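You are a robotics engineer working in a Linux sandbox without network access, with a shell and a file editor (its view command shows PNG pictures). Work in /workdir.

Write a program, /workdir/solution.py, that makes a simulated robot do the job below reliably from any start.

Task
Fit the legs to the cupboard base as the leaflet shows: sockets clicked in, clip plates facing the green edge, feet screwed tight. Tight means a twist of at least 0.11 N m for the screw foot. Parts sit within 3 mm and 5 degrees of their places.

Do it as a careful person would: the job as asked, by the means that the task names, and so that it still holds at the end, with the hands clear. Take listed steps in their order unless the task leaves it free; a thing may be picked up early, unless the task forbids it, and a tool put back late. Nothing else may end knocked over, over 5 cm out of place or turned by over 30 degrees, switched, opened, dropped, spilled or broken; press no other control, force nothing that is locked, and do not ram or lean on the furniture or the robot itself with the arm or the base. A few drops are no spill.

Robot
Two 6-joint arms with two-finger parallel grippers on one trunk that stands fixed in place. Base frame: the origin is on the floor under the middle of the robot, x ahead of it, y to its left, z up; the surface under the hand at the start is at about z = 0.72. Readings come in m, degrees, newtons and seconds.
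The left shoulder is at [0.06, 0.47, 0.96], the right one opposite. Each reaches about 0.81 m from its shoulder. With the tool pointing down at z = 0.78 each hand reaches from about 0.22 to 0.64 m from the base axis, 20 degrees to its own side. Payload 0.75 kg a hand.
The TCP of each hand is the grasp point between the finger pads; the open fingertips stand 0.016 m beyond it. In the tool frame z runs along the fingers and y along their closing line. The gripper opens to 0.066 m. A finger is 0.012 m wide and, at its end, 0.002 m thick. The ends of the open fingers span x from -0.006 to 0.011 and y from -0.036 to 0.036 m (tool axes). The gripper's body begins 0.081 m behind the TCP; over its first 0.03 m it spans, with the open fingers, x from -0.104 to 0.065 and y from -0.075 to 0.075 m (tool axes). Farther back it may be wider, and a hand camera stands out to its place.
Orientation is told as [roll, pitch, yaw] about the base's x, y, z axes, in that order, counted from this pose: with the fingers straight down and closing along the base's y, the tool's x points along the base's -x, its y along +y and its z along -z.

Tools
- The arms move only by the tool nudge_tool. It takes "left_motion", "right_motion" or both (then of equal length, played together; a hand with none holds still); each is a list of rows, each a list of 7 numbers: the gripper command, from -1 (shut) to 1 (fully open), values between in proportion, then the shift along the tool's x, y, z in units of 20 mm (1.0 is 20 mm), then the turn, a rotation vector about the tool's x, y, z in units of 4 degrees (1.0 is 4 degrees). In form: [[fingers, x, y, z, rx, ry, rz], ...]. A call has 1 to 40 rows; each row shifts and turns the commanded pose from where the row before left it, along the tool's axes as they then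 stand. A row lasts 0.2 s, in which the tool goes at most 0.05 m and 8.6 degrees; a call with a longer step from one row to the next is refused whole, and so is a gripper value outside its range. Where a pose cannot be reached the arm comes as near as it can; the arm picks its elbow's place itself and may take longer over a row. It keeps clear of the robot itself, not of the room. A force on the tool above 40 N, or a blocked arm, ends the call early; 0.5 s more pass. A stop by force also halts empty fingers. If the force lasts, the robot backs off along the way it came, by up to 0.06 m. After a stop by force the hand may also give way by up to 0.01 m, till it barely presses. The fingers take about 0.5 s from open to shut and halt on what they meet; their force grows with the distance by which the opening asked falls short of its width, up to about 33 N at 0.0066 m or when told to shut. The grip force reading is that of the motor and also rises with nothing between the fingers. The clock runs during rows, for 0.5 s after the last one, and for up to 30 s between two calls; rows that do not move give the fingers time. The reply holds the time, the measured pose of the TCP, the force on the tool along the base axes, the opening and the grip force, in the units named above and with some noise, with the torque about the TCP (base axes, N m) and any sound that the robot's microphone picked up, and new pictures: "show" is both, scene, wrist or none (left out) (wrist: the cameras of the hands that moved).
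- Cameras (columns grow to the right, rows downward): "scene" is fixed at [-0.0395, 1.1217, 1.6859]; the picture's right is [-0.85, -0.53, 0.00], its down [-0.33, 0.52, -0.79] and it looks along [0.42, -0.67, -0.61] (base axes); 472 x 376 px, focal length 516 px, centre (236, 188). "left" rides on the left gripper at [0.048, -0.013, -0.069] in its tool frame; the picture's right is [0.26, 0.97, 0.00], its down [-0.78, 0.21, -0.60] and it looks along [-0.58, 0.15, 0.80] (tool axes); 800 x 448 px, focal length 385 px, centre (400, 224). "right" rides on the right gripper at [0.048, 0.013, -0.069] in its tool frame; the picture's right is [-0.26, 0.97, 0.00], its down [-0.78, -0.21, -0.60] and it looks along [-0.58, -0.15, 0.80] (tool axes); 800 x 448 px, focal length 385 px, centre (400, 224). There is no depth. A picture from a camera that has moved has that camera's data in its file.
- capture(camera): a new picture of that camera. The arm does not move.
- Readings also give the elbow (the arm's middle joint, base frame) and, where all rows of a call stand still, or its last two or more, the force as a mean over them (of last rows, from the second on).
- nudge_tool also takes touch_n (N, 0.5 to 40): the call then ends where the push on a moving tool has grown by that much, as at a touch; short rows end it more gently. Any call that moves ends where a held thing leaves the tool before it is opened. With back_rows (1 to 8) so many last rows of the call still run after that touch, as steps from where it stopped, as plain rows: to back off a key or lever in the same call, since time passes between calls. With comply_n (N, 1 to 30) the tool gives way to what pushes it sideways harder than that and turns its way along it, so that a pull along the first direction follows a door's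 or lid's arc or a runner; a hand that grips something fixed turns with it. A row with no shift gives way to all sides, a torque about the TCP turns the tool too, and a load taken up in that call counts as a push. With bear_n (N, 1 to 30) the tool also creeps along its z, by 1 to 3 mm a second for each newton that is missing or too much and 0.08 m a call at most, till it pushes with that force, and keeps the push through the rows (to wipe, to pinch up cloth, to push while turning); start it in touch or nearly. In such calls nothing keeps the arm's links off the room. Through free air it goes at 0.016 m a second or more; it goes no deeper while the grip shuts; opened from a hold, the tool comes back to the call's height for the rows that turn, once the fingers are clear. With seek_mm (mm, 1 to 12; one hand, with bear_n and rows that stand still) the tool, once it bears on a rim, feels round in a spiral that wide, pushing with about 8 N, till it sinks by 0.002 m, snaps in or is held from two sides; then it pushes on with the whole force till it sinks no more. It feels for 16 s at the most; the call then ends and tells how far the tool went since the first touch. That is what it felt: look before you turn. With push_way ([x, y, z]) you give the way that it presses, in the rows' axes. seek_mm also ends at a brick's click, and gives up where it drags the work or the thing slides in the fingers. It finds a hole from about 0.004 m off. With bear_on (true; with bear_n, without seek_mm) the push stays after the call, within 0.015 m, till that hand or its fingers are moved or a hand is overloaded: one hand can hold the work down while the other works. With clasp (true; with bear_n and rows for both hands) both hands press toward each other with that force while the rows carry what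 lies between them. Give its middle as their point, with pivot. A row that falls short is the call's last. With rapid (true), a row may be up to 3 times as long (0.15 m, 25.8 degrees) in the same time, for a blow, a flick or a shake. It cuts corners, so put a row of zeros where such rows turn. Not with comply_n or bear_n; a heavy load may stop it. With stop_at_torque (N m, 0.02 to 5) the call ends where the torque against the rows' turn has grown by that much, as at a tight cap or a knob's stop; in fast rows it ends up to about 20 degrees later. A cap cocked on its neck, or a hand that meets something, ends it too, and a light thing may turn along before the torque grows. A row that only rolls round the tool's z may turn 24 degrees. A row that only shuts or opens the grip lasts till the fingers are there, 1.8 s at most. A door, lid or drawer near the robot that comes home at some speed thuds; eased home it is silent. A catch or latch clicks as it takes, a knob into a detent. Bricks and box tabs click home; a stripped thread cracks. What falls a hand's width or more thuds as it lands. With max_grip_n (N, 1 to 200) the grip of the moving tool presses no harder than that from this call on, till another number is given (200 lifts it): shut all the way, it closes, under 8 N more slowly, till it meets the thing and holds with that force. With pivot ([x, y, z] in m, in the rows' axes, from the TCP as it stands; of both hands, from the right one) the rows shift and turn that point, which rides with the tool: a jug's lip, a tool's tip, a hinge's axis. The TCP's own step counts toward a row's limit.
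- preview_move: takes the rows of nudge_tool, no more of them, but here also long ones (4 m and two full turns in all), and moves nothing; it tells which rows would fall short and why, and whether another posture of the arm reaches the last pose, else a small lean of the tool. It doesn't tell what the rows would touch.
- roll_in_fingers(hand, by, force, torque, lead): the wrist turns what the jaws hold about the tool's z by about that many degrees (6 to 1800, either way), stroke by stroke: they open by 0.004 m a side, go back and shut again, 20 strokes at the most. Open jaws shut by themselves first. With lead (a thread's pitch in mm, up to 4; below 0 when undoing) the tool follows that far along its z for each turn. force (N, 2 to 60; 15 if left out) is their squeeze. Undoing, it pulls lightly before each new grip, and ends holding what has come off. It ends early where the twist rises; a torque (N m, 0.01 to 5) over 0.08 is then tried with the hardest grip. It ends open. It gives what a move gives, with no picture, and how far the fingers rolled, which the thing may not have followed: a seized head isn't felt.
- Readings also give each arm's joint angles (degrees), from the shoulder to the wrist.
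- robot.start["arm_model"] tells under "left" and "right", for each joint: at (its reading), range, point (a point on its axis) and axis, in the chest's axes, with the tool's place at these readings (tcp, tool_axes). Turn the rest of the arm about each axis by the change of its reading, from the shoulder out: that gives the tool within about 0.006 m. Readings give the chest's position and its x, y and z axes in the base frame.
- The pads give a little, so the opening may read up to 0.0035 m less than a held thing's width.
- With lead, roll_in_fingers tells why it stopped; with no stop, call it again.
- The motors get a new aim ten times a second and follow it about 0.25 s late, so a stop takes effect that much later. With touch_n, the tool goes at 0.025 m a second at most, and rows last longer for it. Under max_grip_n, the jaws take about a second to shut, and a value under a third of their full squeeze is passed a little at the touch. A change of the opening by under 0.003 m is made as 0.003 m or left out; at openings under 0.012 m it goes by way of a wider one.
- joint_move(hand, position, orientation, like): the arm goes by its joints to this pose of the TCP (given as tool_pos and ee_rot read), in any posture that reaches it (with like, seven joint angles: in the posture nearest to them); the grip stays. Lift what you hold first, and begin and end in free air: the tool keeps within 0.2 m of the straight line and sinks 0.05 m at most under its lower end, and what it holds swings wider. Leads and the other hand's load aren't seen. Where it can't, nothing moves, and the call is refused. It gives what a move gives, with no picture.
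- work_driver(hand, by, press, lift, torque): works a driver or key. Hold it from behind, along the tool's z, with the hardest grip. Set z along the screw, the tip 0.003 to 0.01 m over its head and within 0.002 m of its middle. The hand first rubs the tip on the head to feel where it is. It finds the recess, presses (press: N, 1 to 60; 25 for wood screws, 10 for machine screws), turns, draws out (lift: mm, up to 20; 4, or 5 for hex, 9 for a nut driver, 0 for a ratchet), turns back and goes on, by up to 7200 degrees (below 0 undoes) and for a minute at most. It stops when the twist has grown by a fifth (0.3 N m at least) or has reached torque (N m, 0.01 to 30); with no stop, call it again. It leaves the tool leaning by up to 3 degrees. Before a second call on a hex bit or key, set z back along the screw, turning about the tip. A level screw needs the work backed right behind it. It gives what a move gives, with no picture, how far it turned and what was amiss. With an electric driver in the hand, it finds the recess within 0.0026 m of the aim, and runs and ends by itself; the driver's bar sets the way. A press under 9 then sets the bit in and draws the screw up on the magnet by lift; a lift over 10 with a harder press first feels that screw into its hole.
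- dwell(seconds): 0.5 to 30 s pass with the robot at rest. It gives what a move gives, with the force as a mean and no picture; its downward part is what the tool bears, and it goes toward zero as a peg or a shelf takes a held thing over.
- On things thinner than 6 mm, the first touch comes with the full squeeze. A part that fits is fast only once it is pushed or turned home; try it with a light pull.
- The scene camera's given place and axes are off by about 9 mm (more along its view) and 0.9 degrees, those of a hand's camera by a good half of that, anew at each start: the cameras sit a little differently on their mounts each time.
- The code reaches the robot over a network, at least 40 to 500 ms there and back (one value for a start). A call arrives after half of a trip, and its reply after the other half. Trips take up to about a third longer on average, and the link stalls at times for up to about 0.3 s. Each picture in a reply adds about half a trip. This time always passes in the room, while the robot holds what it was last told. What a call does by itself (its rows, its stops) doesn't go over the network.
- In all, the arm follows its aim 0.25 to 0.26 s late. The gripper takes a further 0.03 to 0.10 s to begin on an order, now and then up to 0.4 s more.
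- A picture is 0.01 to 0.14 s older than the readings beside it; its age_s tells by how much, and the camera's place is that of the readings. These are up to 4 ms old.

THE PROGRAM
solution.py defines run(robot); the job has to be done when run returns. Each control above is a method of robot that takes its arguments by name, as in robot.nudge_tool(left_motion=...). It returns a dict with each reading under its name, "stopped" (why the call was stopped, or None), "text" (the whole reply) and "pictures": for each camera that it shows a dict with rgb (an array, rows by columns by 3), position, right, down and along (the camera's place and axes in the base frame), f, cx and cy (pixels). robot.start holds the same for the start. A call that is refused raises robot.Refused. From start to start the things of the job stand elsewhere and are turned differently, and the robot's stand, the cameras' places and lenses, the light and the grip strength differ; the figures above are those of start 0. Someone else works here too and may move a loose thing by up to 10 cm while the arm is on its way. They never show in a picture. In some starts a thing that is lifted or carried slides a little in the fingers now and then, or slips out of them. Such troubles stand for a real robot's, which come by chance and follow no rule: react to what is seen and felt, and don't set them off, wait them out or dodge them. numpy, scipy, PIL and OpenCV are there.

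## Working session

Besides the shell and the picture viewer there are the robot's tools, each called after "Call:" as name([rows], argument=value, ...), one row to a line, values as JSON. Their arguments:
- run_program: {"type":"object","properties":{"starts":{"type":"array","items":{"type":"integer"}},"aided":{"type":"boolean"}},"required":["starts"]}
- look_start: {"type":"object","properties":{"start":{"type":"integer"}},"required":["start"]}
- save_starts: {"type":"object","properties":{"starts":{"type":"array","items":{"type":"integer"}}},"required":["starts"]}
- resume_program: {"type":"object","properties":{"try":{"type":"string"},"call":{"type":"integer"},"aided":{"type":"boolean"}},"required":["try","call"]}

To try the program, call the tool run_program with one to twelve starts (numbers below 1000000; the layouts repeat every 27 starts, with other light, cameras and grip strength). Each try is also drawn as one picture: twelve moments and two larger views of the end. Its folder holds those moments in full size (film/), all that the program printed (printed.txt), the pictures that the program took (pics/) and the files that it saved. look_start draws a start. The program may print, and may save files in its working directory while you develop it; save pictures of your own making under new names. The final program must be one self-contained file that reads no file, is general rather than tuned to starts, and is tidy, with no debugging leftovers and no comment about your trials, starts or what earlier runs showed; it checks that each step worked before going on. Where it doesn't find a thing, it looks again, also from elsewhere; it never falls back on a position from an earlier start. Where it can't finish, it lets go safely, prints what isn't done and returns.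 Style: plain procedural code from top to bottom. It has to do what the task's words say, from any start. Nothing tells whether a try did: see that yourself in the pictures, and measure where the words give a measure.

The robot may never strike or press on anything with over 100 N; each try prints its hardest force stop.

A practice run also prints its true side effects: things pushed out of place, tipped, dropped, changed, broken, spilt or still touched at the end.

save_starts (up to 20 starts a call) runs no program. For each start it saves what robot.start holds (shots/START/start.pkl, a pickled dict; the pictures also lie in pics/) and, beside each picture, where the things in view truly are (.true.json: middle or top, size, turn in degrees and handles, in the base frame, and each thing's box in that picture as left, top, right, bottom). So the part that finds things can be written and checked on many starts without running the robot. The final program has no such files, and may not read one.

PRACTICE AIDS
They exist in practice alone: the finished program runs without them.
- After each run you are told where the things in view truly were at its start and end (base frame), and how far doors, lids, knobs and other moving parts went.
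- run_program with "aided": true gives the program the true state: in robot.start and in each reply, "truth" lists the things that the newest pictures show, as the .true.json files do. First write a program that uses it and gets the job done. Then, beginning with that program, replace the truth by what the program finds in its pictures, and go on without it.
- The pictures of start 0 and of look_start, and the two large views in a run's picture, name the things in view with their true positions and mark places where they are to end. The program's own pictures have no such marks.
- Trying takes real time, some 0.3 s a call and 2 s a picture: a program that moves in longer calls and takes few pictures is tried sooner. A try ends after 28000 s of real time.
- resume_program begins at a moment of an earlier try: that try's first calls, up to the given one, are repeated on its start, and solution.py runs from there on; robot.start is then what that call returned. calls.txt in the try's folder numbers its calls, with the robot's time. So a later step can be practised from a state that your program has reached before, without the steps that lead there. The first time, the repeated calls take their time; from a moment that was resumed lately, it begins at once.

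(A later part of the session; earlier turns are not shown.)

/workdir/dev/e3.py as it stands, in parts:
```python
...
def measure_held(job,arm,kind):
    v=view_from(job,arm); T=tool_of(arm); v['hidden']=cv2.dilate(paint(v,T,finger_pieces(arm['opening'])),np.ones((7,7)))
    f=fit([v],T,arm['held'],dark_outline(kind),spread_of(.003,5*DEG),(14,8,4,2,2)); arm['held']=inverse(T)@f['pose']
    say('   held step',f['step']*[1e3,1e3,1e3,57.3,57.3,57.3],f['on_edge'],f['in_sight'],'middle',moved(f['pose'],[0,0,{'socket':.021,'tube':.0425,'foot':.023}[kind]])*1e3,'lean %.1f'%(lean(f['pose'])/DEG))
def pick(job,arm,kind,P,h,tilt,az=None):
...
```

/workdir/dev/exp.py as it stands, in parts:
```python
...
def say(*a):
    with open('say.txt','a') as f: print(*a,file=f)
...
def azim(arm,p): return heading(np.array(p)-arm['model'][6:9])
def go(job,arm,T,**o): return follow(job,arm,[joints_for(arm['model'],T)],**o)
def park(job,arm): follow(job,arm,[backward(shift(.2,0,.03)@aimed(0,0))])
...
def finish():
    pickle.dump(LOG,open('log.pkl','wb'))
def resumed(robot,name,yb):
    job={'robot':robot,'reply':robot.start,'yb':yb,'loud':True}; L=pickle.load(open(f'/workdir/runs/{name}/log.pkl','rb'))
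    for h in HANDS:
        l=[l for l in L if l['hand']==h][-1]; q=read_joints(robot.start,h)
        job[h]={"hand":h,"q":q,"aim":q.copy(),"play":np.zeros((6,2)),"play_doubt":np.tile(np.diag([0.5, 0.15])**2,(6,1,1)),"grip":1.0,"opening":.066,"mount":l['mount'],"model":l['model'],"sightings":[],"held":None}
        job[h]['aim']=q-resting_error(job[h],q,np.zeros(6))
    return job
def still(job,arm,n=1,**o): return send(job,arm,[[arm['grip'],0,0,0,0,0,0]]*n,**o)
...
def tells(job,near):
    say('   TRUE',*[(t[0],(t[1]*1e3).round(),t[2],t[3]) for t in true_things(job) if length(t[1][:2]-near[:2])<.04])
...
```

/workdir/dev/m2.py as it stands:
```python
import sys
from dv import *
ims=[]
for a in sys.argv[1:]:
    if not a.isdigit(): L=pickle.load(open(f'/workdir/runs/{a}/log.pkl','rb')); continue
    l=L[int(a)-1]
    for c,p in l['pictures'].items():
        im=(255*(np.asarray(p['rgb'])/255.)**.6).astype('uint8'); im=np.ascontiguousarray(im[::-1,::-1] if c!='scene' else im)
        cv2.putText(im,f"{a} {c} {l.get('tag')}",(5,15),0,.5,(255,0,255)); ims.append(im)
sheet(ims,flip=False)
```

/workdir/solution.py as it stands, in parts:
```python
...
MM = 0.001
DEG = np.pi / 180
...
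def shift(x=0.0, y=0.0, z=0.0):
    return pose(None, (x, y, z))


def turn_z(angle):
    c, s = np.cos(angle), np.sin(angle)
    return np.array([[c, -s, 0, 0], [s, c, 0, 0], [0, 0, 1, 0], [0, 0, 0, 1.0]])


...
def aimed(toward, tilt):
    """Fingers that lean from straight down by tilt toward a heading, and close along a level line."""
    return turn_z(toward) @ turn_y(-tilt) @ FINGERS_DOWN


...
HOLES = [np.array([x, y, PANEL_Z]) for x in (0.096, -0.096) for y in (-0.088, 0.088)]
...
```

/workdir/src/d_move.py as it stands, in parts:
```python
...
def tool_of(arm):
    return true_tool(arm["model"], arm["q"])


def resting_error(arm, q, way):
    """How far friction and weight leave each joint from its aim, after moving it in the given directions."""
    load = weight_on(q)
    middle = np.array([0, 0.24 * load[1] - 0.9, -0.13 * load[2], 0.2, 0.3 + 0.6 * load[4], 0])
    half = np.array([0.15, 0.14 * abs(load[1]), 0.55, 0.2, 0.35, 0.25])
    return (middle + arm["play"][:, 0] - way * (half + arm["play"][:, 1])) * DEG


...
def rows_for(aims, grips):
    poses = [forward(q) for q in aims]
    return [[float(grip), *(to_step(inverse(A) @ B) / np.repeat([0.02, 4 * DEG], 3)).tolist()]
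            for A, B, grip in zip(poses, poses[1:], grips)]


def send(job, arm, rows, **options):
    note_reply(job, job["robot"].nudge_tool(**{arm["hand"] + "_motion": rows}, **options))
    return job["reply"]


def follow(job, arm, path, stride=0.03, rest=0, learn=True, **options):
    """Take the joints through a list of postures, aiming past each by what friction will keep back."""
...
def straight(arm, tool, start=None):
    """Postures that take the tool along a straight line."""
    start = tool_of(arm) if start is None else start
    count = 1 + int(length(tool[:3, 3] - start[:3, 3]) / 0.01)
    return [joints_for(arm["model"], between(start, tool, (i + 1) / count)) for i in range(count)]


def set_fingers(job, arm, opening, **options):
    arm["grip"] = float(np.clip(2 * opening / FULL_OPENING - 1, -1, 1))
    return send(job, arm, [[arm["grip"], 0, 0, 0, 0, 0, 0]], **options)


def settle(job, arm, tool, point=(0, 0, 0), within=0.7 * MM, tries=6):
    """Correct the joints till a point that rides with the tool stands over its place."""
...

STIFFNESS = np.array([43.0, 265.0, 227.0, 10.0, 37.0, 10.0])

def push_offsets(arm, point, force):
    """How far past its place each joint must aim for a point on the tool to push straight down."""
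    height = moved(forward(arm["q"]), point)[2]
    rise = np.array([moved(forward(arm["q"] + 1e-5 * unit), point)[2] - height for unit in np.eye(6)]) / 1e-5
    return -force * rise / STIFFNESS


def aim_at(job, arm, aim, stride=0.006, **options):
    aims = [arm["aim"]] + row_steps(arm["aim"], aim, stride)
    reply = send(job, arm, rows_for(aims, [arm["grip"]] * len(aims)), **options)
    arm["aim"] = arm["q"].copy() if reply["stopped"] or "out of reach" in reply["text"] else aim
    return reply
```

```bash
cd /workdir; for s in 0 2; do echo == $s;  sed -n '/ put /,$p' runs/010_start$s/say.txt | grep -vE "^      q| pick | leave | put " | sed -E 's/ M \[[^]]*\]//; s/ t[0-9.]+ n[0-9]+//' | tr '\n' ' ' | sed -E 's/ +/ /g; s/ ([0-9]+ (press|in|pull) )/\n\1/g; s/held step/\nheld step/g' | cut -c1-330; echo; done
```

```text
== 0
 
held step [ 0.38 0.93 -0.33 -0.61 -3.12 -0.12] 144 158 middle [ 96.61 89.62 794.53] lean 3.0 TRUE socket [ 96. 89. 794.] -98.0 3 tip [0.07 0.42 4.06] lean 0.3
21 in l [ 99.3 87. 794.4] F [-4.3, 1.2, 8.4] w 0.0376 33.3 tip [ 0.25 0.39 -3.03] lean 0.1 TRUE socket [ 96. 88. 774.] -99.0 1
22 press l [ 99.2 87.1 793.9] F [0.9, 0.0, 7.1] w 0.0376 32.7 tip [ 0.08 0.52 -3.52] lean 0.1 TRUE socket [ 96. 88. 773.] -99.0 1 F 6 dev [ 0.08 -0. -0.01 -0.13 0.06 0.05] dq [ 0.13 -0.89 -1. 0.12 -0.14 0.22]
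23 press l [ 98.2 87.8 792.8] F [4.8, -2.4, 12.0] w 0.0376 34.0 tip [-1.02 1.3 -4.61] lean 0.4 TRUE socket [ 95. 88. 772.] -99.0 3 F 12 dev [ 0.1 -0.09 0.07 -0.12 0.37 0.07] dq [ 0.2 -1.74 -1.47 0.16 -0.66 0.29]
24 press l [ 96.5 88.4 791.3] F [2.9, -1.2, 18.5] w 0.0376 33.0 tip [-3.16 2.1 -6.07] lean 1.0 TRUE socket [ 94. 89. 771.] -99.0 7 F 18 dev [ 0.09 -0.17 0.03 -0.14 1.08 0.01] dq [ 0.25 -2.61 -2. 0.17 -0.54 0.31]
25 press l [ 96.2 88.7 790.1] F [7.3, -3.3, 22.3] w 0.0376 33.1 tip [-3.38 2.43 -7.3 ] lean 0.9 TRUE socket [ 94. 89. 771.] -99.0 8 F 24 dev [ 0.04 -0.32 0.37 0.18 0.8 -0.47] dq [ 0.25 -3.59 -2.18 0.5 -0.86 -0.13]
26 press l [ 95.9 88.9 789.6] F [12.8, -4.7, 23.7] w 0.0376 32.7 tip [-3.81 2.54 -7.78] lean 1.0 TRUE socket [ 94. 89. 771.] -99.0 8 F 30 dev [ 0.08 -0.33 0.37 -0.01 0.93 -0.46] dq [ 0.32 -4.51 -2.5 0.64 -0.97 -0.37]
27 press l [ 95.4 88.8 789.1] F [5.9, -3.0, 3.4] w 0.0376 32.8 tip [-4.24 2.43 -8.29] lean 0.9 TRUE socket [ 94. 89. 771.] -99.0 7 
held step [ 0.63 0.17 0.51 -0.67 -0.6 0.17] 122 161 middle [ 99.24 93.62 851.07] lean 2.0 TRUE tube [ 99. 93. 852.] 34.0 2 tip [-0.33 0.22 5.01] lean 0.2
45 in l [ 98.1 86.2 839.4] F [1.3, -0.1, 5.6] w 0.0308 33.6 tip [ 1.47 -1.2 -19.76] lean 0.4 TRUE tube [ 97. 86. 812.] 34.0 1
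46 press l [ 93.9 89.2 833.7] F [-3.9, -0.2, 9.6] w 0.0308 32.9 tip [ -4.46 2.52 -25.51] lean 1.1 TRUE tube [ 93. 89. 806.] 34.0 3 F 6 dev [ 0.09 -0.23 0.07 -0.19 1.28 0.2 ] dq [-0.37 -0.67 -0.57 0.64 -0.26 -0.27]
47 press l [ 94.5 89.3 832.1] F [4.2, -3.5, 14.9] w 0.0308 33.1 tip [ -3.52 2.09 -27.04] lean 0.7 TRUE tube [ 93. 89. 805.] 35.0 3 F 12 dev [ 0.09 -0.39 0.54 -0.09 0.49 -0.43] dq [-0.32 -2.01 -0.78 0.78 -0.54 -0.73]
48 press l [ 94.3 89.5 831.8] F [-2.4, 0.6, 18.9] w 0.0308 32.7 ['heard: snap'] tip [ -3.88 2.24 -27.42] lean 0.8 TRUE tube [ 93. 89. 805.] 35.0 3 F 18 dev [ 0.13 -0.39 0.51 -0.27 0.62 -0.24] dq [-0.22 -2.93 -1.09 0.7 -0.87 -0.76]
49 press l [ 94.7 89.9 832.1] F [3.0, -2.4, -1.7] w 0.0308 33.2 tip [ -3.58 2.44 -27.11] lean 0.9
50 pull l [ 94.7 90.5 842.9] F [-1.2, -1.1, -3.5] w 0.0308 33.2 TRUE ('tube', array([ 94., 90., 816.]), 35.0, 3) ('socket', array([ 95., 88., 768.]), -98.0, 3)
51 pull l [ 97.1 89.7 837.2] F [-2.5, 0.7, 1.6] w 0.0308 32.6 TRUE ('tube', array([ 96., 89., 810.]), 35.0, 3) ('socket', array([ 97., 88., 768.]), -97.0, 3) TRUE tube [ 98. 89. 805.] 31.0 2 

== 2
 
held step [-2.41 -0.07 -0.73 0.03 -0.49 0.32] 191 220 middle [-94.87 86.67 798.11] lean 0.5 TRUE socket [-95. 89. 798.] -109.0 0 tip [ 0.64 -0.39 5.57] lean 0.3
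21 in l [-97. 82.4 793.4] F [-3.4, 2.7, 9.0] w 0.0384 33.0 tip [ 0.46 -1.19 -3.58] lean 0.3 TRUE socket [-97. 89. 773.] -109.0 3
22 press l [-97.1 82.5 793.2] F [3.8, -4.6, 7.3] w 0.0384 32.7 tip [ 0.28 -1.1 -3.77] lean 0.3 TRUE socket [-97. 89. 773.] -109.0 3 F 6 dev [ 0.07 0.07 -0.11 -0.46 -0.11 0.51] dq [ 0.08 -1.09 -0.82 -0.37 -0.5 0.53]
23 press l [-97.4 83. 792.2] F [5.5, -6.1, 10.2] w 0.0384 33.0 tip [-0.15 -0.54 -4.69] lean 0.3 TRUE socket [-97. 89. 772.] -108.0 4 F 12 dev [ 0.02 0.03 -0.05 -0.23 -0.01 -0.29] dq [ 0.08 -1.75 -1.26 -0.17 -0.97 0.08]
24 press l [-98.3 83.7 791.3] F [8.1, -7.3, 15.1] w 0.0384 32.7 tip [-1.19 0.44 -5.6 ] lean 0.4 TRUE socket [-98. 90. 771.] -109.0 7 F 18 dev [ 0.01 0.03 -0.13 -0.17 0.47 -0.43] dq [ 0.08 -2.44 -1.81 0.04 -0.9 -0.19]
25 press l [-98.4 84.1 791.1] F [11.8, -10.6, 21.9] w 0.0384 33.5 tip [-1.26 0.74 -5.8 ] lean 0.4 TRUE socket [-98. 90. 771.] -109.0 8 F 24 dev [ 0.04 -0.02 -0.03 -0.25 0.42 -0.15] dq [ 0.12 -3.26 -2.23 0.15 -0.93 -0.12]
26 press l [-98.5 84.2 790.8] F [7.9, -6.3, 26.5] w 0.0384 32.5 tip [-1.39 0.79 -6.09] lean 0.5 TRUE socket [-98. 90. 771.] -109.0 8 F 30 dev [ 0.09 -0.04 0.01 -0.41 0.4 0.01] dq [ 0.19 -3.96 -2.65 0.08 -1.1 -0. ]
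27 press l [-98.8 84.1 790.5] F [-0.3, 0.1, -3.1] w 0.0384 33.1 tip [-1.87 0.78 -6.39] lean 0.6 TRUE socket [-98. 90. 771.] -109.0 8 
held step [ 0.92 3.71 -0.98 0.81 1.41 -0.01] 101 246 middle [-95.1 92.4 850.59] lean 1.9 TRUE tube [-93. 94. 850.] 102.0 1 tip [-0.96 0.05 5.53] lean 0.1
46 in l [-89.2 76.5 860.1] F [-2.1, 3.9, 27.4] w 0.0311 33.6 tip [ 9.67 -9.64 2.3 ] lean 3.3 TRUE tube [-87. 82. 832.] 102.0 1
47 press l [-106.9 90.6 842.1] F [0.3, 0.1, 0.9] w 0.0311 33.1 tip [-14.61 10.37 -15.17] lean 3.9 TRUE tube [-104. 96. 815.] 102.0 10 F 6 dev [-0.17 -0.23 -0.26 -0.37 4.41 -0.15] dq [-0.06 0.08 0.05 0.02 -0.75 -0.12]
48 press l [-100.8 84. 834.6] F [0.2, -0.9, 13.2] w 0.0311 33.1 tip [ -6.52 1.44 -23.04] lean 1.5 TRUE tube [-99. 90. 808.] 101.0 4 F 12 dev [-0.19 0.03 -0.35 -0.49 1.76 -0.32] dq [-0.17 -1.12 -1.13 0.02 0.65 -0.31]
49 press l [-99.1 82.6 831.6] F [1.6, -1.4, 19.1] w 0.0308 33.0 ['heard: snap'] tip [ -3.68 -1.19 -26.15] lean 0.6 TRUE tube [-97. 88. 804.] 101.0 2 F 18 dev [-0.11 -0.28 0.49 -0.66 -0.17 -0.21] dq [-0.21 -2.59 -1.19 -0.16 -0.16 -0.32]
50 press l [-99.1 82.2 831.4] F [2.6, -0.7, 0.1] w 0.0308 32.5 tip [ -3.59 -1.67 -26.35] lean 0.6
51 pull l [-99.9 82.8 837.1] F [0.6, -0.4, -3.9] w 0.0308 32.3 TRUE ('tube', array([-98., 89., 810.]), 101.0, 1) ('socket', array([-97., 88., 768.]), -111.0, 1)
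52 pull l [-99.7 83. 831.2] F [0.9, -2.2, 10.6] w 0.0308 32.5 TRUE ('tube', array([-98., 89., 804.]), 101.0, 1) ('socket', array([-97., 88., 768.]), -111.0, 1) TRUE tube [-98. 88. 804.] 99.0 1 
```

```bash
cd /workdir; cat > dev/pp.sh <<'E'
sed -n '/ put /,$p' /workdir/runs/$1/say.txt | grep -vE "^      q| pick | leave | put " | sed -E 's/ M \[[^]]*\]//; s/ t[0-9.]+ n[0-9]+//; s/ dq \[[^]]*\]//' | tr '\n' ' ' | sed -E 's/ +/ /g; s/ ([0-9]+ (press|in|pull|[a-z]+) [lr] )/\n\1/g; s/held step/\nheld step/g' | cut -c1-${2:-270}; echo
E
for s in 3 5; do echo == $s; bash dev/pp.sh 010_start$s; done; cd dev; python m2.py 010_start2 21 26 010_start5 21 26
```

```text
== 3
 
held step [-1.8 -2.46 0.93 0. -1.32 0.31] 198 213 middle [-96.48 86.13 796.1 ] lean 1.4 TRUE socket [-97. 89. 796.] -107.0 1 tip [-0.05 2.14 3.9 ] lean 0.1
24 in l [-96.1 85.3 795.5] F [-5.4, 5.8, 7.9] w 0.0389 30.6 tip [ 3.72 -0.83 -0.2 ] lean 0.9 TRUE socket [-93. 90. 777.] -106.0 0
25 press l [-97.8 86.7 795.7] F [2.9, -3.2, 10.1] w 0.0389 29.8 tip [ 1.72 1.05 -0.03] lean 0.1 TRUE socket [-95. 92. 777.] -107.0 0 F 6 dev [ 0.1 0.24 -0.47 -0.06 0.21 0.27]
26 press l [-98.5 87.8 795.5] F [5.7, -5.2, 15.7] w 0.0389 30.0 tip [ 0.73 2.35 -0.19] lean 0.4 TRUE socket [-96. 93. 777.] -106.0 0 F 12 dev [ 0.08 0.17 -0.45 0.17 0.67 -0.22]
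27 press l [-100. 89.3 795.7] F [10.8, -10.8, 22.3] w 0.0389 30.1 tip [-0.93 3.86 -0.05] lean 0.5 TRUE socket [-97. 94. 777.] -106.0 0 F 18 dev [ 0.16 -0.15 0.13 -0.28 0.5 0.04]
28 press l [-100.2 89.6 795.7] F [10.8, -10.7, 26.5] w 0.0389 29.9 tip [-1. 4.19 -0.03] lean 0.5 TRUE socket [-97. 94. 777.] -106.0 0 F 24 dev [ 0.07 -0.2 0.23 0.25 0.44 -0.67]
29 press l [-100.2 89.8 795.8] F [13.7, -11.8, 31.2] w 0.0389 29.8 tip [-1.1 4.46 0.05] lean 0.6 TRUE socket [-98. 94. 777.] -106.0 0 F 30 dev [ 0.12 -0.19 0.19 0.04 0.58 -0.17]
30 press l [-100.7 90.3 795.2] F [1.5, -1.3, -1.0] w 0.0389 29.8 tip [-1.7 5.13 -0.47] lean 0.9 TRUE socket [-97. 84. 775.] -106.0 10 
held step [ 2.08 3.59 0.12 0.69 -1.1 0.27] 169 192 middle [-92.84 96.47 850.22] lean 0.8 TRUE tube [-94. 99. 851.] 19.0 1 tip [-1.7 2.18 3.07] lean 0.4
50 in l [-88.2 78.4 855.9] F [1.1, -2.9, 16.1] w 0.0281 30.0 tip [ 9.8 -5.03 -4.53] lean 2.6 TRUE tube [-92. 90. 827.] 18.0 11
51 press l [-98.4 84.1 853.5] F [3.3, -3.8, 7.3] w 0.0278 29.7 tip [-3.85 3.74 -6.73] lean 1.2 TRUE tube [-101. 94. 826.] 15.0 1 F 6 dev [-0.07 0.02 -0.35 -0.18 1.47 -0.12]
52 press l [-98.9 84.6 853. ] F [3.3, -5.2, 17.1] w 0.0278 30.3 tip [-4.41 4.35 -7.13] lean 1.3 TRUE tube [-101. 95. 825.] 15.0 1 F 12 dev [-0.06 -0.06 -0.23 -0.24 1.53 0.02]
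53 press l [-103.8 89. 836.2] F [5.4, -7.5, 14.1] w 0.0278 30.0 tip [-10.8 10.26 -23.69] lean 3.0 TRUE tube [-105. 98. 808.] 14.0 14 F 18 dev [-0.09 -0.44 0.05 -0.43 3.34 0.27]
54 press l [-99.3 83.9 834.4] F [-1.6, -0.4, 26.5] w 0.0275 30.4 tip [ -4.18 3.06 -25.84] lean 0.6 TRUE tube [-101. 94. 807.] 14.0 8 F 24 dev [-0.14 -0.35 0.5 -0.23 0.39 0.16]
55 press l [-98.9 83.9 834.2] F [-1.3, -1.4, 33.7] w 0.0273 30.3 tip [ -3.62 2.81 -26.03] lean 0.4 TRUE tube [-101. 94. 807.] 14.0 7 F 30 dev [-0.15 -0.38 0.61 -0.01 0.11 -0.4 ]
56 press l [-99.1 83.9 833.7] F [0.4, -1.8, -1.0] w 0.0273 30.3 tip [ -3.84 3.06 -26.51] lean 0.4
57 pull l [-99.3 84.6 840.9] F [0.0, -0.7, -4.0] w 0.0273 29.4 TRUE ('tube', array([-101., 94., 814.]), 15.0, 7) ('socket', array([-98., 90., 770.]), -106.0, 7)
58 pull l [-98.8 83.6 833.7] F [-0.4, 1.1, 8.2] w 0.0273 29.9 TRUE ('tube', array([-101., 94., 807.]), 15.0, 7) ('socket', array([-98., 90., 770.]), -106.0, 7) TRUE tube [-100. 93. 807.] 15.0 7 

== 5
 
held step [-0.97 0.48 -0.83 -1.19 0.28 -0.36] 157 160 middle [-93.51 89.26 796.07] lean 1.1 TRUE socket [-94. 89. 796.] -105.0 1 tip [2.39 0.1 5.92] lean 0.1
23 in l [-93.7 85.8 793.5] F [-0.3, 1.9, 6.9] w 0.0386 32.7 tip [ 1.27 -1.06 -2.71] lean 0.3 TRUE socket [-95. 88. 775.] -105.0 2
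24 press l [-94.2 86.4 793. ] F [-1.8, 1.7, 6.1] w 0.0386 32.9 tip [ 0.67 -0.27 -3.18] lean 0.3 TRUE socket [-95. 88. 774.] -105.0 1 F 6 dev [-0.12 0.04 -0.17 0.1 0.39 -0.55]
25 press l [-95.3 88.3 791. ] F [0.0, -2.6, 13.1] w 0.0386 32.3 tip [-0.86 1.56 -5.19] lean 0.9 TRUE socket [-96. 89. 772.] -104.0 3 F 12 dev [ 0.11 -0.24 0.3 -0.89 0.52 0.35]
26 press l [-96.7 89.3 789.6] F [-1.8, 1.2, 18.1] w 0.0384 32.9 tip [-2.23 3.06 -6.5 ] lean 1.1 TRUE socket [-97. 90. 771.] -104.0 7 F 18 dev [-0.04 -0.34 0.37 -0.29 1.03 0.04]
27 press l [-96.5 89.8 788.8] F [3.1, -4.0, 25.2] w 0.0384 31.9 tip [-2.11 3.42 -7.31] lean 1.0 TRUE socket [-97. 90. 771.] -103.0 7 F 24 dev [-0.01 -0.43 0.56 -0.27 0.85 -0.24]
28 press l [-96.2 89.7 788.3] F [4.1, -3.5, 25.5] w 0.0384 31.9 tip [-1.89 3.06 -7.79] lean 1.1 TRUE socket [-97. 90. 770.] -102.0 6 F 30 dev [ 0.12 -0.46 0.68 -0.88 0.58 0.16]
29 press l [-96.3 89.5 787.7] F [4.6, -6.5, 0.8] w 0.0384 31.9 tip [-1.92 3.01 -8.48] lean 1.1 TRUE socket [-97. 90. 770.] -102.0 6 
held step [-0.93 0.69 -0.26 0.36 -0.31 0.28] 157 163 middle [-93.32 88.88 850.27] lean 0.4 TRUE tube [-94. 89. 850.] -152.0 0 tip [1.77 0.58 5.45] lean 0.4
46 in l [-93.6 86.6 832.6] F [-0.3, -1.1, 8.9] w 0.0306 32.7 tip [ 2. -0.67 -24.14] lean 0.2 TRUE tube [-95. 88. 806.] -152.0 0
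47 press l [-93.3 86.3 832.7] F [-0.7, -0.4, 8.9] w 0.0306 33.0 tip [ 2.46 -1.19 -24.06] lean 0.4 TRUE tube [-94. 88. 806.] -152.0 1 F 6 dev [ 0.04 0.06 -0.04 -0.21 -0.27 -0.14]
48 press l [-94.6 88.1 831.8] F [6.3, -6.1, 15.8] w 0.0306 32.3 tip [ 0.5 1.14 -24.96] lean 0.5 TRUE tube [-95. 89. 806.] -153.0 1 F 12 dev [ 0.07 -0.08 0.05 -0.32 0.41 -0.23]
49 press l [-95.5 89.3 830.7] F [4.8, -4.3, 21.1] w 0.0306 32.8 ['heard: snap'] tip [ -0.79 2.46 -26.05] lean 0.9 TRUE tube [-96. 90. 804.] -153.0 2 F 18 dev [ 0.09 -0.2 0.17 -0.37 0.74 -0.53]
50 press l [-95.4 89.3 830.6] F [-3.9, 4.5, -1.7] w 0.0306 32.7 tip [ -0.76 2.62 -26.14] lean 1.0
51 pull l [-95.7 89. 834.4] F [0.0, -0.1, -3.8] w 0.0306 32.3 TRUE ('tube', array([-96., 90., 808.]), -153.0, 2) ('socket', array([-96., 89., 768.]), -103.0, 2)
52 pull l [-94.9 89.1 832. ] F [-2.5, 1.3, 2.7] w 0.0306 32.5 TRUE ('tube', array([-95., 90., 806.]), -153.0, 2) ('socket', array([-95., 89., 768.]), -103.0, 2) TRUE tube [-94. 89. 804.] -152.0 2 
```

```bash
cd /workdir; sed -i 's/STIFFNESS = np.array(\[43.0, 265.0, 227.0, 10.0, 37.0, 10.0\])/STIFFNESS = np.array([80.0, 195.0, 240.0, 20.0, 70.0, 20.0])/' src/d_move.py
cat > dev/e4.py <<'E'
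def run(robot):
    job=resumed(robot,'008_start2',.01); L,Rr=job['left'],job['right']; base=HOLES[3]; job['joints']=False
    try:
        follow(job,Rr,straight(Rr,shift(z=.06)@tool_of(Rr))); park(job,Rr)
        p=base+[0,0,.114]; T=shift(*p)@aimed(azim(L,p),0)
        go(job,L,shift(z=.07)@T); follow(job,L,straight(L,shift(z=.03)@T),stride=.01); settle(job,L,shift(z=.03)@T,within=1.*MM,tries=3)
        follow(job,L,straight(L,T),stride=.005); settle(job,L,T,within=.7*MM,tries=4); still(job,L,show='wrist'); tells(job,base)
        def roll(a,**o):
            aim=L['aim'].copy(); aim[5]+=a*DEG; aims=[L['aim']+(aim-L['aim'])*s for s in np.linspace(0,1,2+int(abs(a)/15))]
            send(job,L,rows_for(aims,[L['grip']]*len(aims)),**o); L['aim']=aim
        roll(-90)
        for F in (0,0,4,4,8,8,15,15,22,22,22,22):
            job['tag']='F%d'%F; job['loud']=False
            set_fingers(job,L,0); a0=L['aim'].copy()
            if F: aim_at(job,L,L['q']-resting_error(L,L['q'],np.array([0,1,0,0,0,0]))+push_offsets(L,[0,0,0],F)); L['aim'][5]=L['aim'][5]
            job['loud']=True; roll(180,show='wrist'); tells(job,base); job['loud']=False
            aim_at(job,L,L['q']-resting_error(L,L['q'],np.zeros(6))); set_fingers(job,L,.066); roll(-180)
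            T=shift(*p)@aimed(azim(L,p),0)@turn_z(-90*DEG); settle(job,L,T,within=1*MM,tries=3)
    finally: finish()
E
cat src/[a-w]_*.py dev/exp.py dev/e4.py > solution.py
```

```text
(no output)
```

Call:
resume_program(try="008_start2", call=76, aided=true)

```text
start 2: the program ran to its end; ended at 406 s after 94 calls; force stops 0; side effects: none; picture: runs/011_start2/film.png
truly, at the start (base frame, m): leg tube middle [0.327, 0.117, 0.762], turned 94.0 degrees; leg tube middle [0.414, 0.304, 0.78], turned -165.0 degrees; leg tube middle [0.35, 0.019, 0.762], turned 124.0 degrees; leg tube middle [0.496, 0.357, 0.78], turned -62.0 degrees; plinth clip middle [0.345, -0.067, 0.733], turned -125.0 degrees; plinth clip middle [0.381, -0.255, 0.751], turned -143.0 degrees; leg socket middle [0.65, 0.215, 0.761], turned -90.0 degrees; leg socket middle [0.65, 0.3, 0.761], turned -90.0 degrees; leg socket middle [0.565, 0.215, 0.761], turned -90.0 degrees; leg socket middle [0.565, 0.3, 0.761], turned -90.0 degrees; screw foot middle [0.65, -0.195, 0.763], turned -90.0 degrees; screw foot middle [0.65, -0.28, 0.763], turned -90.0 degrees; screw foot middle [0.565, -0.195, 0.763], turned -90.0 degrees; screw foot middle [0.565, -0.28, 0.763], turned -90.0 degrees; cupboard base panel middle [0.54, 0.01, 0.747], turned -90.0 degrees; leg kit board middle [0.54, 0.01, 0.742], turned -90.0 degrees
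truly, at the end (base frame, m): leg tube middle [0.444, 0.098, 0.803], turned 113.0 degrees; leg tube middle [0.414, 0.304, 0.78], turned -165.0 degrees; leg tube middle [0.35, 0.019, 0.762], turned 124.0 degrees; leg tube middle [0.496, 0.357, 0.78], turned -62.0 degrees; plinth clip middle [0.345, -0.067, 0.733], turned -125.0 degrees; plinth clip middle [0.381, -0.255, 0.751], turned -143.0 degrees; leg socket middle [0.65, 0.215, 0.761], turned -90.0 degrees; leg socket middle [0.65, 0.3, 0.761], turned -90.0 degrees; leg socket middle [0.444, 0.098, 0.767], turned -113.0 degrees; leg socket middle [0.565, 0.3, 0.761], turned -90.0 degrees; screw foot middle [0.65, -0.195, 0.763], turned -90.0 degrees; screw foot middle [0.65, -0.28, 0.763], turned -90.0 degrees; screw foot middle [0.444, 0.098, 0.845], turned -51.0 degrees; cupboard base panel middle [0.54, 0.01, 0.747], turned -90.0 degrees; leg kit board middle [0.54, 0.01, 0.742], turned -90.0 degrees
```

```bash
cd /workdir; grep -vE "None" runs/011_start2/say.txt | sed -E 's/array//g' | cut -c1-250
```

```text
   TRUE ('tube', ([-96.,  88., 804.]), 103.0, 0) ('socket', ([-96.,  88., 767.]), -109.0, 0) ('foot', ([-96.,  88., 854.]), -59.0, 0)
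15 F0 l t233.0 n13 [-96.7  87.4 874.2] F [6.6, -6.5, -0.1] M [0.22, 0.35, 0.07] w 0.0465 32.9   
   TRUE ('tube', ([-96.,  87., 804.]), -76.0, 1) ('socket', ([-96.,  88., 767.]), -109.0, 0) ('foot', ([-97.,  87., 855.]), 122.0, 1)
21 F0 l t245.1 n13 [-94.9  88.1 871.1] F [-4.6, 4.7, 1.8] M [0.01, -0.07, 0.0] w 0.0453 32.9   
   TRUE ('tube', ([-96.,  88., 804.]), 105.0, 0) ('socket', ([-96.,  88., 767.]), -109.0, 0) ('foot', ([-95.,  88., 854.]), -58.0, 0)
28 F4 l t258.6 n13 [-95.   87.9 866.6] F [3.2, -2.8, 10.0] M [-0.09, -0.12, 0.06] w 0.0444 32.9   
   TRUE ('tube', ([-96.,  88., 803.]), 101.0, 1) ('socket', ([-96.,  88., 767.]), -109.0, 0) ('foot', ([-96.,  88., 853.]), 122.0, 1)
37 F4 l t275.1 n13 [-95.3  86.8 869. ] F [0.8, -1.4, 7.3] M [0.03, 0.08, 0.06] w 0.0455 32.7   
   TRUE ('tube', ([-96.,  87., 803.]), 95.0, 0) ('socket', ([-96.,  88., 767.]), -109.0, 0) ('foot', ([-95.,  87., 851.]), -57.0, 0)
45 F8 l t290.1 n13 [-94.3  87.3 866.9] F [3.3, -4.5, 15.6] M [0.07, 0.03, 0.06] w 0.0453 33.0   
   TRUE ('tube', ([-95.,  88., 803.]), 90.0, 1) ('socket', ([-96.,  88., 767.]), -109.0, 0) ('foot', ([-94.,  88., 850.]), 123.0, 2)
52 F8 l t305.1 n13 [-94.7  88.3 868.6] F [3.1, -2.4, 13.2] M [0.07, -0.1, 0.04] w 0.0465 32.5   
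   TRUE ('tube', ([-96.,  88., 803.]), 87.0, 1) ('socket', ([-96.,  88., 767.]), -110.0, 0) ('foot', ([-95.,  89., 848.]), -57.0, 1)
59 F15 l t320.4 n13 [-93.9  88.8 868.7] F [0.9, 0.6, 16.0] M [-0.34, -0.45, 0.04] w 0.0467 32.6   
   TRUE ('tube', ([-96.,  89., 803.]), 84.0, 2) ('socket', ([-96.,  88., 767.]), -110.0, 0) ('foot', ([-95.,  89., 847.]), 123.0, 2)
66 F15 l t336.4 n13 [-95.6  88.5 867.8] F [-3.5, 3.8, 17.7] M [-0.28, -0.34, 0.05] w 0.0471 33.3   
   TRUE ('tube', ([-96.,  89., 803.]), 81.0, 1) ('socket', ([-96.,  88., 767.]), -110.0, 0) ('foot', ([-96.,  89., 845.]), -56.0, 1)
73 F22 l t352.1 n13 [-95.1  89.3 869.6] F [2.0, -2.1, 29.7] M [-0.12, -0.14, 0.2] w 0.0478 33.2   
   TRUE ('tube', ([-96.,  88., 803.]), -70.0, 1) ('socket', ([-96.,  88., 767.]), -110.0, 0) ('foot', ([-96.,  89., 845.]), 125.0, 1)
79 F22 l t367.6 n13 [-95.7  88.3 869.3] F [-3.1, 1.4, 30.0] M [-0.11, -0.19, 0.11] w 0.0478 31.8   
   TRUE ('tube', ([-96.,  89., 803.]), 110.0, 1) ('socket', ([-96.,  88., 767.]), -111.0, 0) ('foot', ([-96.,  89., 845.]), -54.0, 1)
85 F22 l t383.1 n13 [-95.8  88.4 869.2] F [-1.0, -0.2, 33.0] M [0.05, 0.06, 0.23] w 0.0478 33.2   
   TRUE ('tube', ([-96.,  88., 803.]), -68.0, 1) ('socket', ([-96.,  88., 767.]), -112.0, 0) ('foot', ([-96.,  88., 845.]), 128.0, 1)
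91 F22 l t398.7 n13 [-95.5  88.8 868.7] F [-2.3, 1.1, 31.1] M [-0.12, -0.06, 0.17] w 0.0478 32.7   
   TRUE ('tube', ([-96.,  88., 803.]), 114.0, 1) ('socket', ([-96.,  88., 767.]), -113.0, 0) ('foot', ([-96.,  89., 845.]), -51.0, 1)
```

```bash
cd /workdir && ls && wc -l src/*.py dev/*.py && cat src/a_math.py src/b_shapes.py
```

```text
dev
pics
runs
shots
solution.py
src
start0
  144 src/a_math.py
   43 src/b_shapes.py
  143 src/c_see.py
  125 src/d_move.py
   97 src/e_calib.py
   42 dev/dv.py
   34 dev/e1.py
   12 dev/e2.py
   49 dev/e3.py
   19 dev/e4.py
   65 dev/exp.py
   81 dev/geo0.py
   44 dev/lib0.py
   84 dev/lib1.py
   10 dev/m2.py
   14 dev/mont.py
   17 dev/plot.py
   14 dev/t1.py
    7 dev/t10.py
   40 dev/t11.py
   16 dev/t12.py
    9 dev/t13.py
   26 dev/t14.py
   13 dev/t2.py
   23 dev/t3.py
   31 dev/t4.py
   15 dev/t5.py
    7 dev/t6.py
   20 dev/t7.py
   20 dev/t8.py
   16 dev/t9.py
 1280 total
"""Fit four legs to a cupboard base: sockets, tubes, plinth clips and screw feet, in the leaflet's order.

All places are told in the panel's frame: x from the green edge to the back, y to the left, z up from the floor.
Poses are 4 x 4 matrices, lengths are in metres and angles in radians.
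"""
import cv2
import numpy as np
from scipy.spatial.transform import Rotation

cv2.setNumThreads(1)
MM = 0.001
DEG = np.pi / 180
HANDS = ("left", "right")
OTHER = {"left": "right", "right": "left"}


# ---------------------------------------------------------------- poses

def pose(rotation=None, place=(0, 0, 0)):
    T = np.eye(4)
    if rotation is not None:
        T[:3, :3] = rotation
    T[:3, 3] = place
    return T


def shift(x=0.0, y=0.0, z=0.0):
    return pose(None, (x, y, z))


def turn_z(angle):
    c, s = np.cos(angle), np.sin(angle)
    return np.array([[c, -s, 0, 0], [s, c, 0, 0], [0, 0, 1, 0], [0, 0, 0, 1.0]])


def turn_y(angle):
    c, s = np.cos(angle), np.sin(angle)
    return np.array([[c, 0, s, 0], [0, 1, 0, 0], [-s, 0, c, 0], [0, 0, 0, 1.0]])


def inverse(T):
    return pose(T[:3, :3].T, -T[:3, 3] @ T[:3, :3])


def moved(T, points):
    return np.asarray(points) @ T[:3, :3].T + T[:3, 3]


def from_step(step):
    """The pose of a shift and a rotation vector."""
    return pose(cv2.Rodrigues(np.array(step[3:6], float))[0], step[:3])


def to_step(T):
    return np.r_[T[:3, 3], Rotation.from_matrix(T[:3, :3]).as_rotvec()]


def length(vector):
    return float(np.linalg.norm(vector))


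def wrapped(angle):
    return (angle + np.pi) % (2 * np.pi) - np.pi


def heading(vector):
    return float(np.arctan2(vector[1], vector[0]))


def lean(T):
    """How far the z axis of a pose is from upright."""
    return float(np.arccos(np.clip(T[2, 2], -1, 1)))


def between(A, B, share):
    return A @ from_step(to_step(inverse(A) @ B) * share)


# ---------------------------------------------------------------- the arms' geometry

UPPER_ARM = np.array([0.05955, 0.0, 0.3])
FOREARM = 0.3
WRIST_TO_TCP = 0.1997
SHOULDERS = {"left": np.array([0.06, 0.47, 0.96]), "right": np.array([0.06, -0.47, 0.96])}
FINGERS_DOWN = turn_y(np.pi)


def forward(q):
    """The tool's pose, seen from the shoulder."""
    return (turn_z(q[0]) @ turn_y(q[1]) @ shift(*UPPER_ARM) @ turn_y(q[2]) @ shift(z=FOREARM)
            @ turn_z(q[3]) @ turn_y(q[4]) @ turn_z(q[5]) @ shift(z=WRIST_TO_TCP))


def backward(T):
    """The joint angles for a tool pose seen from the shoulder; the elbow is straight where it is too far."""
    wrist = T[:3, 3] - T[:3, 2] * WRIST_TO_TCP
    upper, bent = length(UPPER_ARM), np.arctan2(UPPER_ARM[0], UPPER_ARM[2])
    elbow = np.arccos(np.clip((wrist @ wrist - upper ** 2 - FOREARM ** 2) / (2 * upper * FOREARM), -1, 1))
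    waist = heading(wrist)
    shoulder = (np.arctan2(np.hypot(wrist[0], wrist[1]), wrist[2]) - bent
                - np.arctan2(FOREARM * np.sin(elbow), upper + FOREARM * np.cos(elbow)))
    rest = (turn_z(waist) @ turn_y(shoulder + elbow + bent)).T[:3, :3] @ T[:3, :3]
    return np.array([waist, shoulder, elbow + bent, np.arctan2(rest[1, 2], rest[0, 2]),
                     np.arccos(np.clip(rest[2, 2], -1, 1)), np.arctan2(rest[2, 1], -rest[2, 0])])


def weight_on(q):
    """About what torque the arm's own weight puts on each joint."""
    pitch = q[1] + q[2]
    wrist = 0.8 * (np.sin(pitch) * np.cos(q[4]) + np.cos(pitch) * np.sin(q[4]) * np.cos(q[3]))
    elbow = 3.75 * np.sin(pitch) + wrist
    return np.array([0, 6.2 * np.sin(q[1] + 0.2) + elbow, elbow, 0, wrist, 0])


def aimed(toward, tilt):
    """Fingers that lean from straight down by tilt toward a heading, and close along a level line."""
    return turn_z(toward) @ turn_y(-tilt) @ FINGERS_DOWN


def read_joints(reply, hand):
    rotation = Rotation.from_euler("xyz", reply[hand + "_ee_rot"], degrees=True).as_matrix()
    return backward(pose(rotation, np.array(reply[hand + "_tool_pos"]) - SHOULDERS[hand]) @ FINGERS_DOWN)


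def picture_pose(picture):
    u, _, v = np.linalg.svd(np.array([picture["right"], picture["down"], picture["along"]], float).T)
    return pose(u @ v, picture["position"])


# An arm's model: six joint offsets, the shoulder's place, the camera's shift and turn, and the sag of three joints.

def true_tool(model, q):
    sag = np.array([0, model[15], model[16], 0, model[17], 0])
    return shift(*model[6:9]) @ forward(q + model[:6] + sag * weight_on(q))


def true_camera(model, mount, q):
    return true_tool(model, q) @ mount @ from_step(model[9:15])


def joints_for(model, tool):
    q = backward(shift(*-model[6:9]) @ tool) - model[:6]
    return q - np.array([0, model[15], model[16], 0, model[17], 0]) * weight_on(q)


# ---------------------------------------------------------------- the kit's shapes

def ring(radius, z, count=40, centre=(0, 0)):
    angles = np.arange(count) * 2 * np.pi / count
    return np.c_[centre[0] + radius * np.cos(angles), centre[1] + radius * np.sin(angles), np.full(count, z)]


def drum(radius, low, high, top_radius=None):
    return np.vstack([ring(radius, low), ring(top_radius or radius, high)])


def block(xs, ys, zs):
    return np.array([(x, y, z) for x in xs for y in ys for z in zs], float)


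TABLE_Z, BOARD_Z, PANEL_Z = 0.72, 0.738, 0.756
PANEL_FACE = np.array([(-0.132, -0.132, PANEL_Z), (0.14, -0.132, PANEL_Z), (0.14, 0.132, PANEL_Z), (-0.132, 0.132, PANEL_Z)])
HOLES = [np.array([x, y, PANEL_Z]) for x in (0.096, -0.096) for y in (-0.088, 0.088)]
HOLE_RIMS = [ring(0.0078, PANEL_Z, 24, hole)[::-1] for hole in HOLES]

# Each part's frame has its origin at its lower end and z along its axis; a clip's plate lies toward its x.
CLIP_ANGLES = np.linspace(-149, 149, 13) * DEG
CLIP_RING = [np.array([(r * np.cos(a), r * np.sin(a), z) for r in (0.0165, 0.02) for a in pair for z in (0, 0.018)])
             for pair in zip(CLIP_ANGLES, CLIP_ANGLES[1:])]
PIECES = {
    "socket": [drum(0.0072, 0, 0.01), drum(0.029, 0.01, 0.014), drum(0.02, 0.014, 0.042)],
    "tube": [drum(0.016, 0, 0.085)],
    "foot": [drum(0.011, 0, 0.024), drum(0.0182, 0.024, 0.04), np.vstack([drum(0.025, 0.04, 0.045), ring(0.024, 0.046)])],
    "clip": CLIP_RING + [block((0.018, 0.0265), (-0.0075, 0.0075), (0, 0.018)), block((0.0265, 0.0302), (-0.022, 0.022), (0, 0.026))],
}


def finger_blades(opening):
    blade = np.vstack([block((-0.0014, 0.0086), (0, 0.0016), (0.0172,)), block((-0.018, 0.018), (0.0045, 0.0223), (-0.03,))])
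    return [(blade + (0, opening / 2, 0)) * (1, side, 1) for side in (-1, 1)]


def finger_pieces(opening):
    blade = np.vstack([block((-0.0014, 0.0086), (0, 0.0016), (0.0172,)), block((-0.03, 0.025), (0.007, 0.037), (-0.063,))])
    knuckle = drum(0.013, 0.005, 0.027)[::2, [0, 2, 1]] + (0.0145, 0, -0.0455)
    root = block((-0.03, 0.024), (0.006, 0.03), (-0.08, -0.05))
    return [(piece + (0, opening / 2, 0)) * (1, side, 1) for side in (-1, 1) for piece in (blade, knuckle, root)]
```

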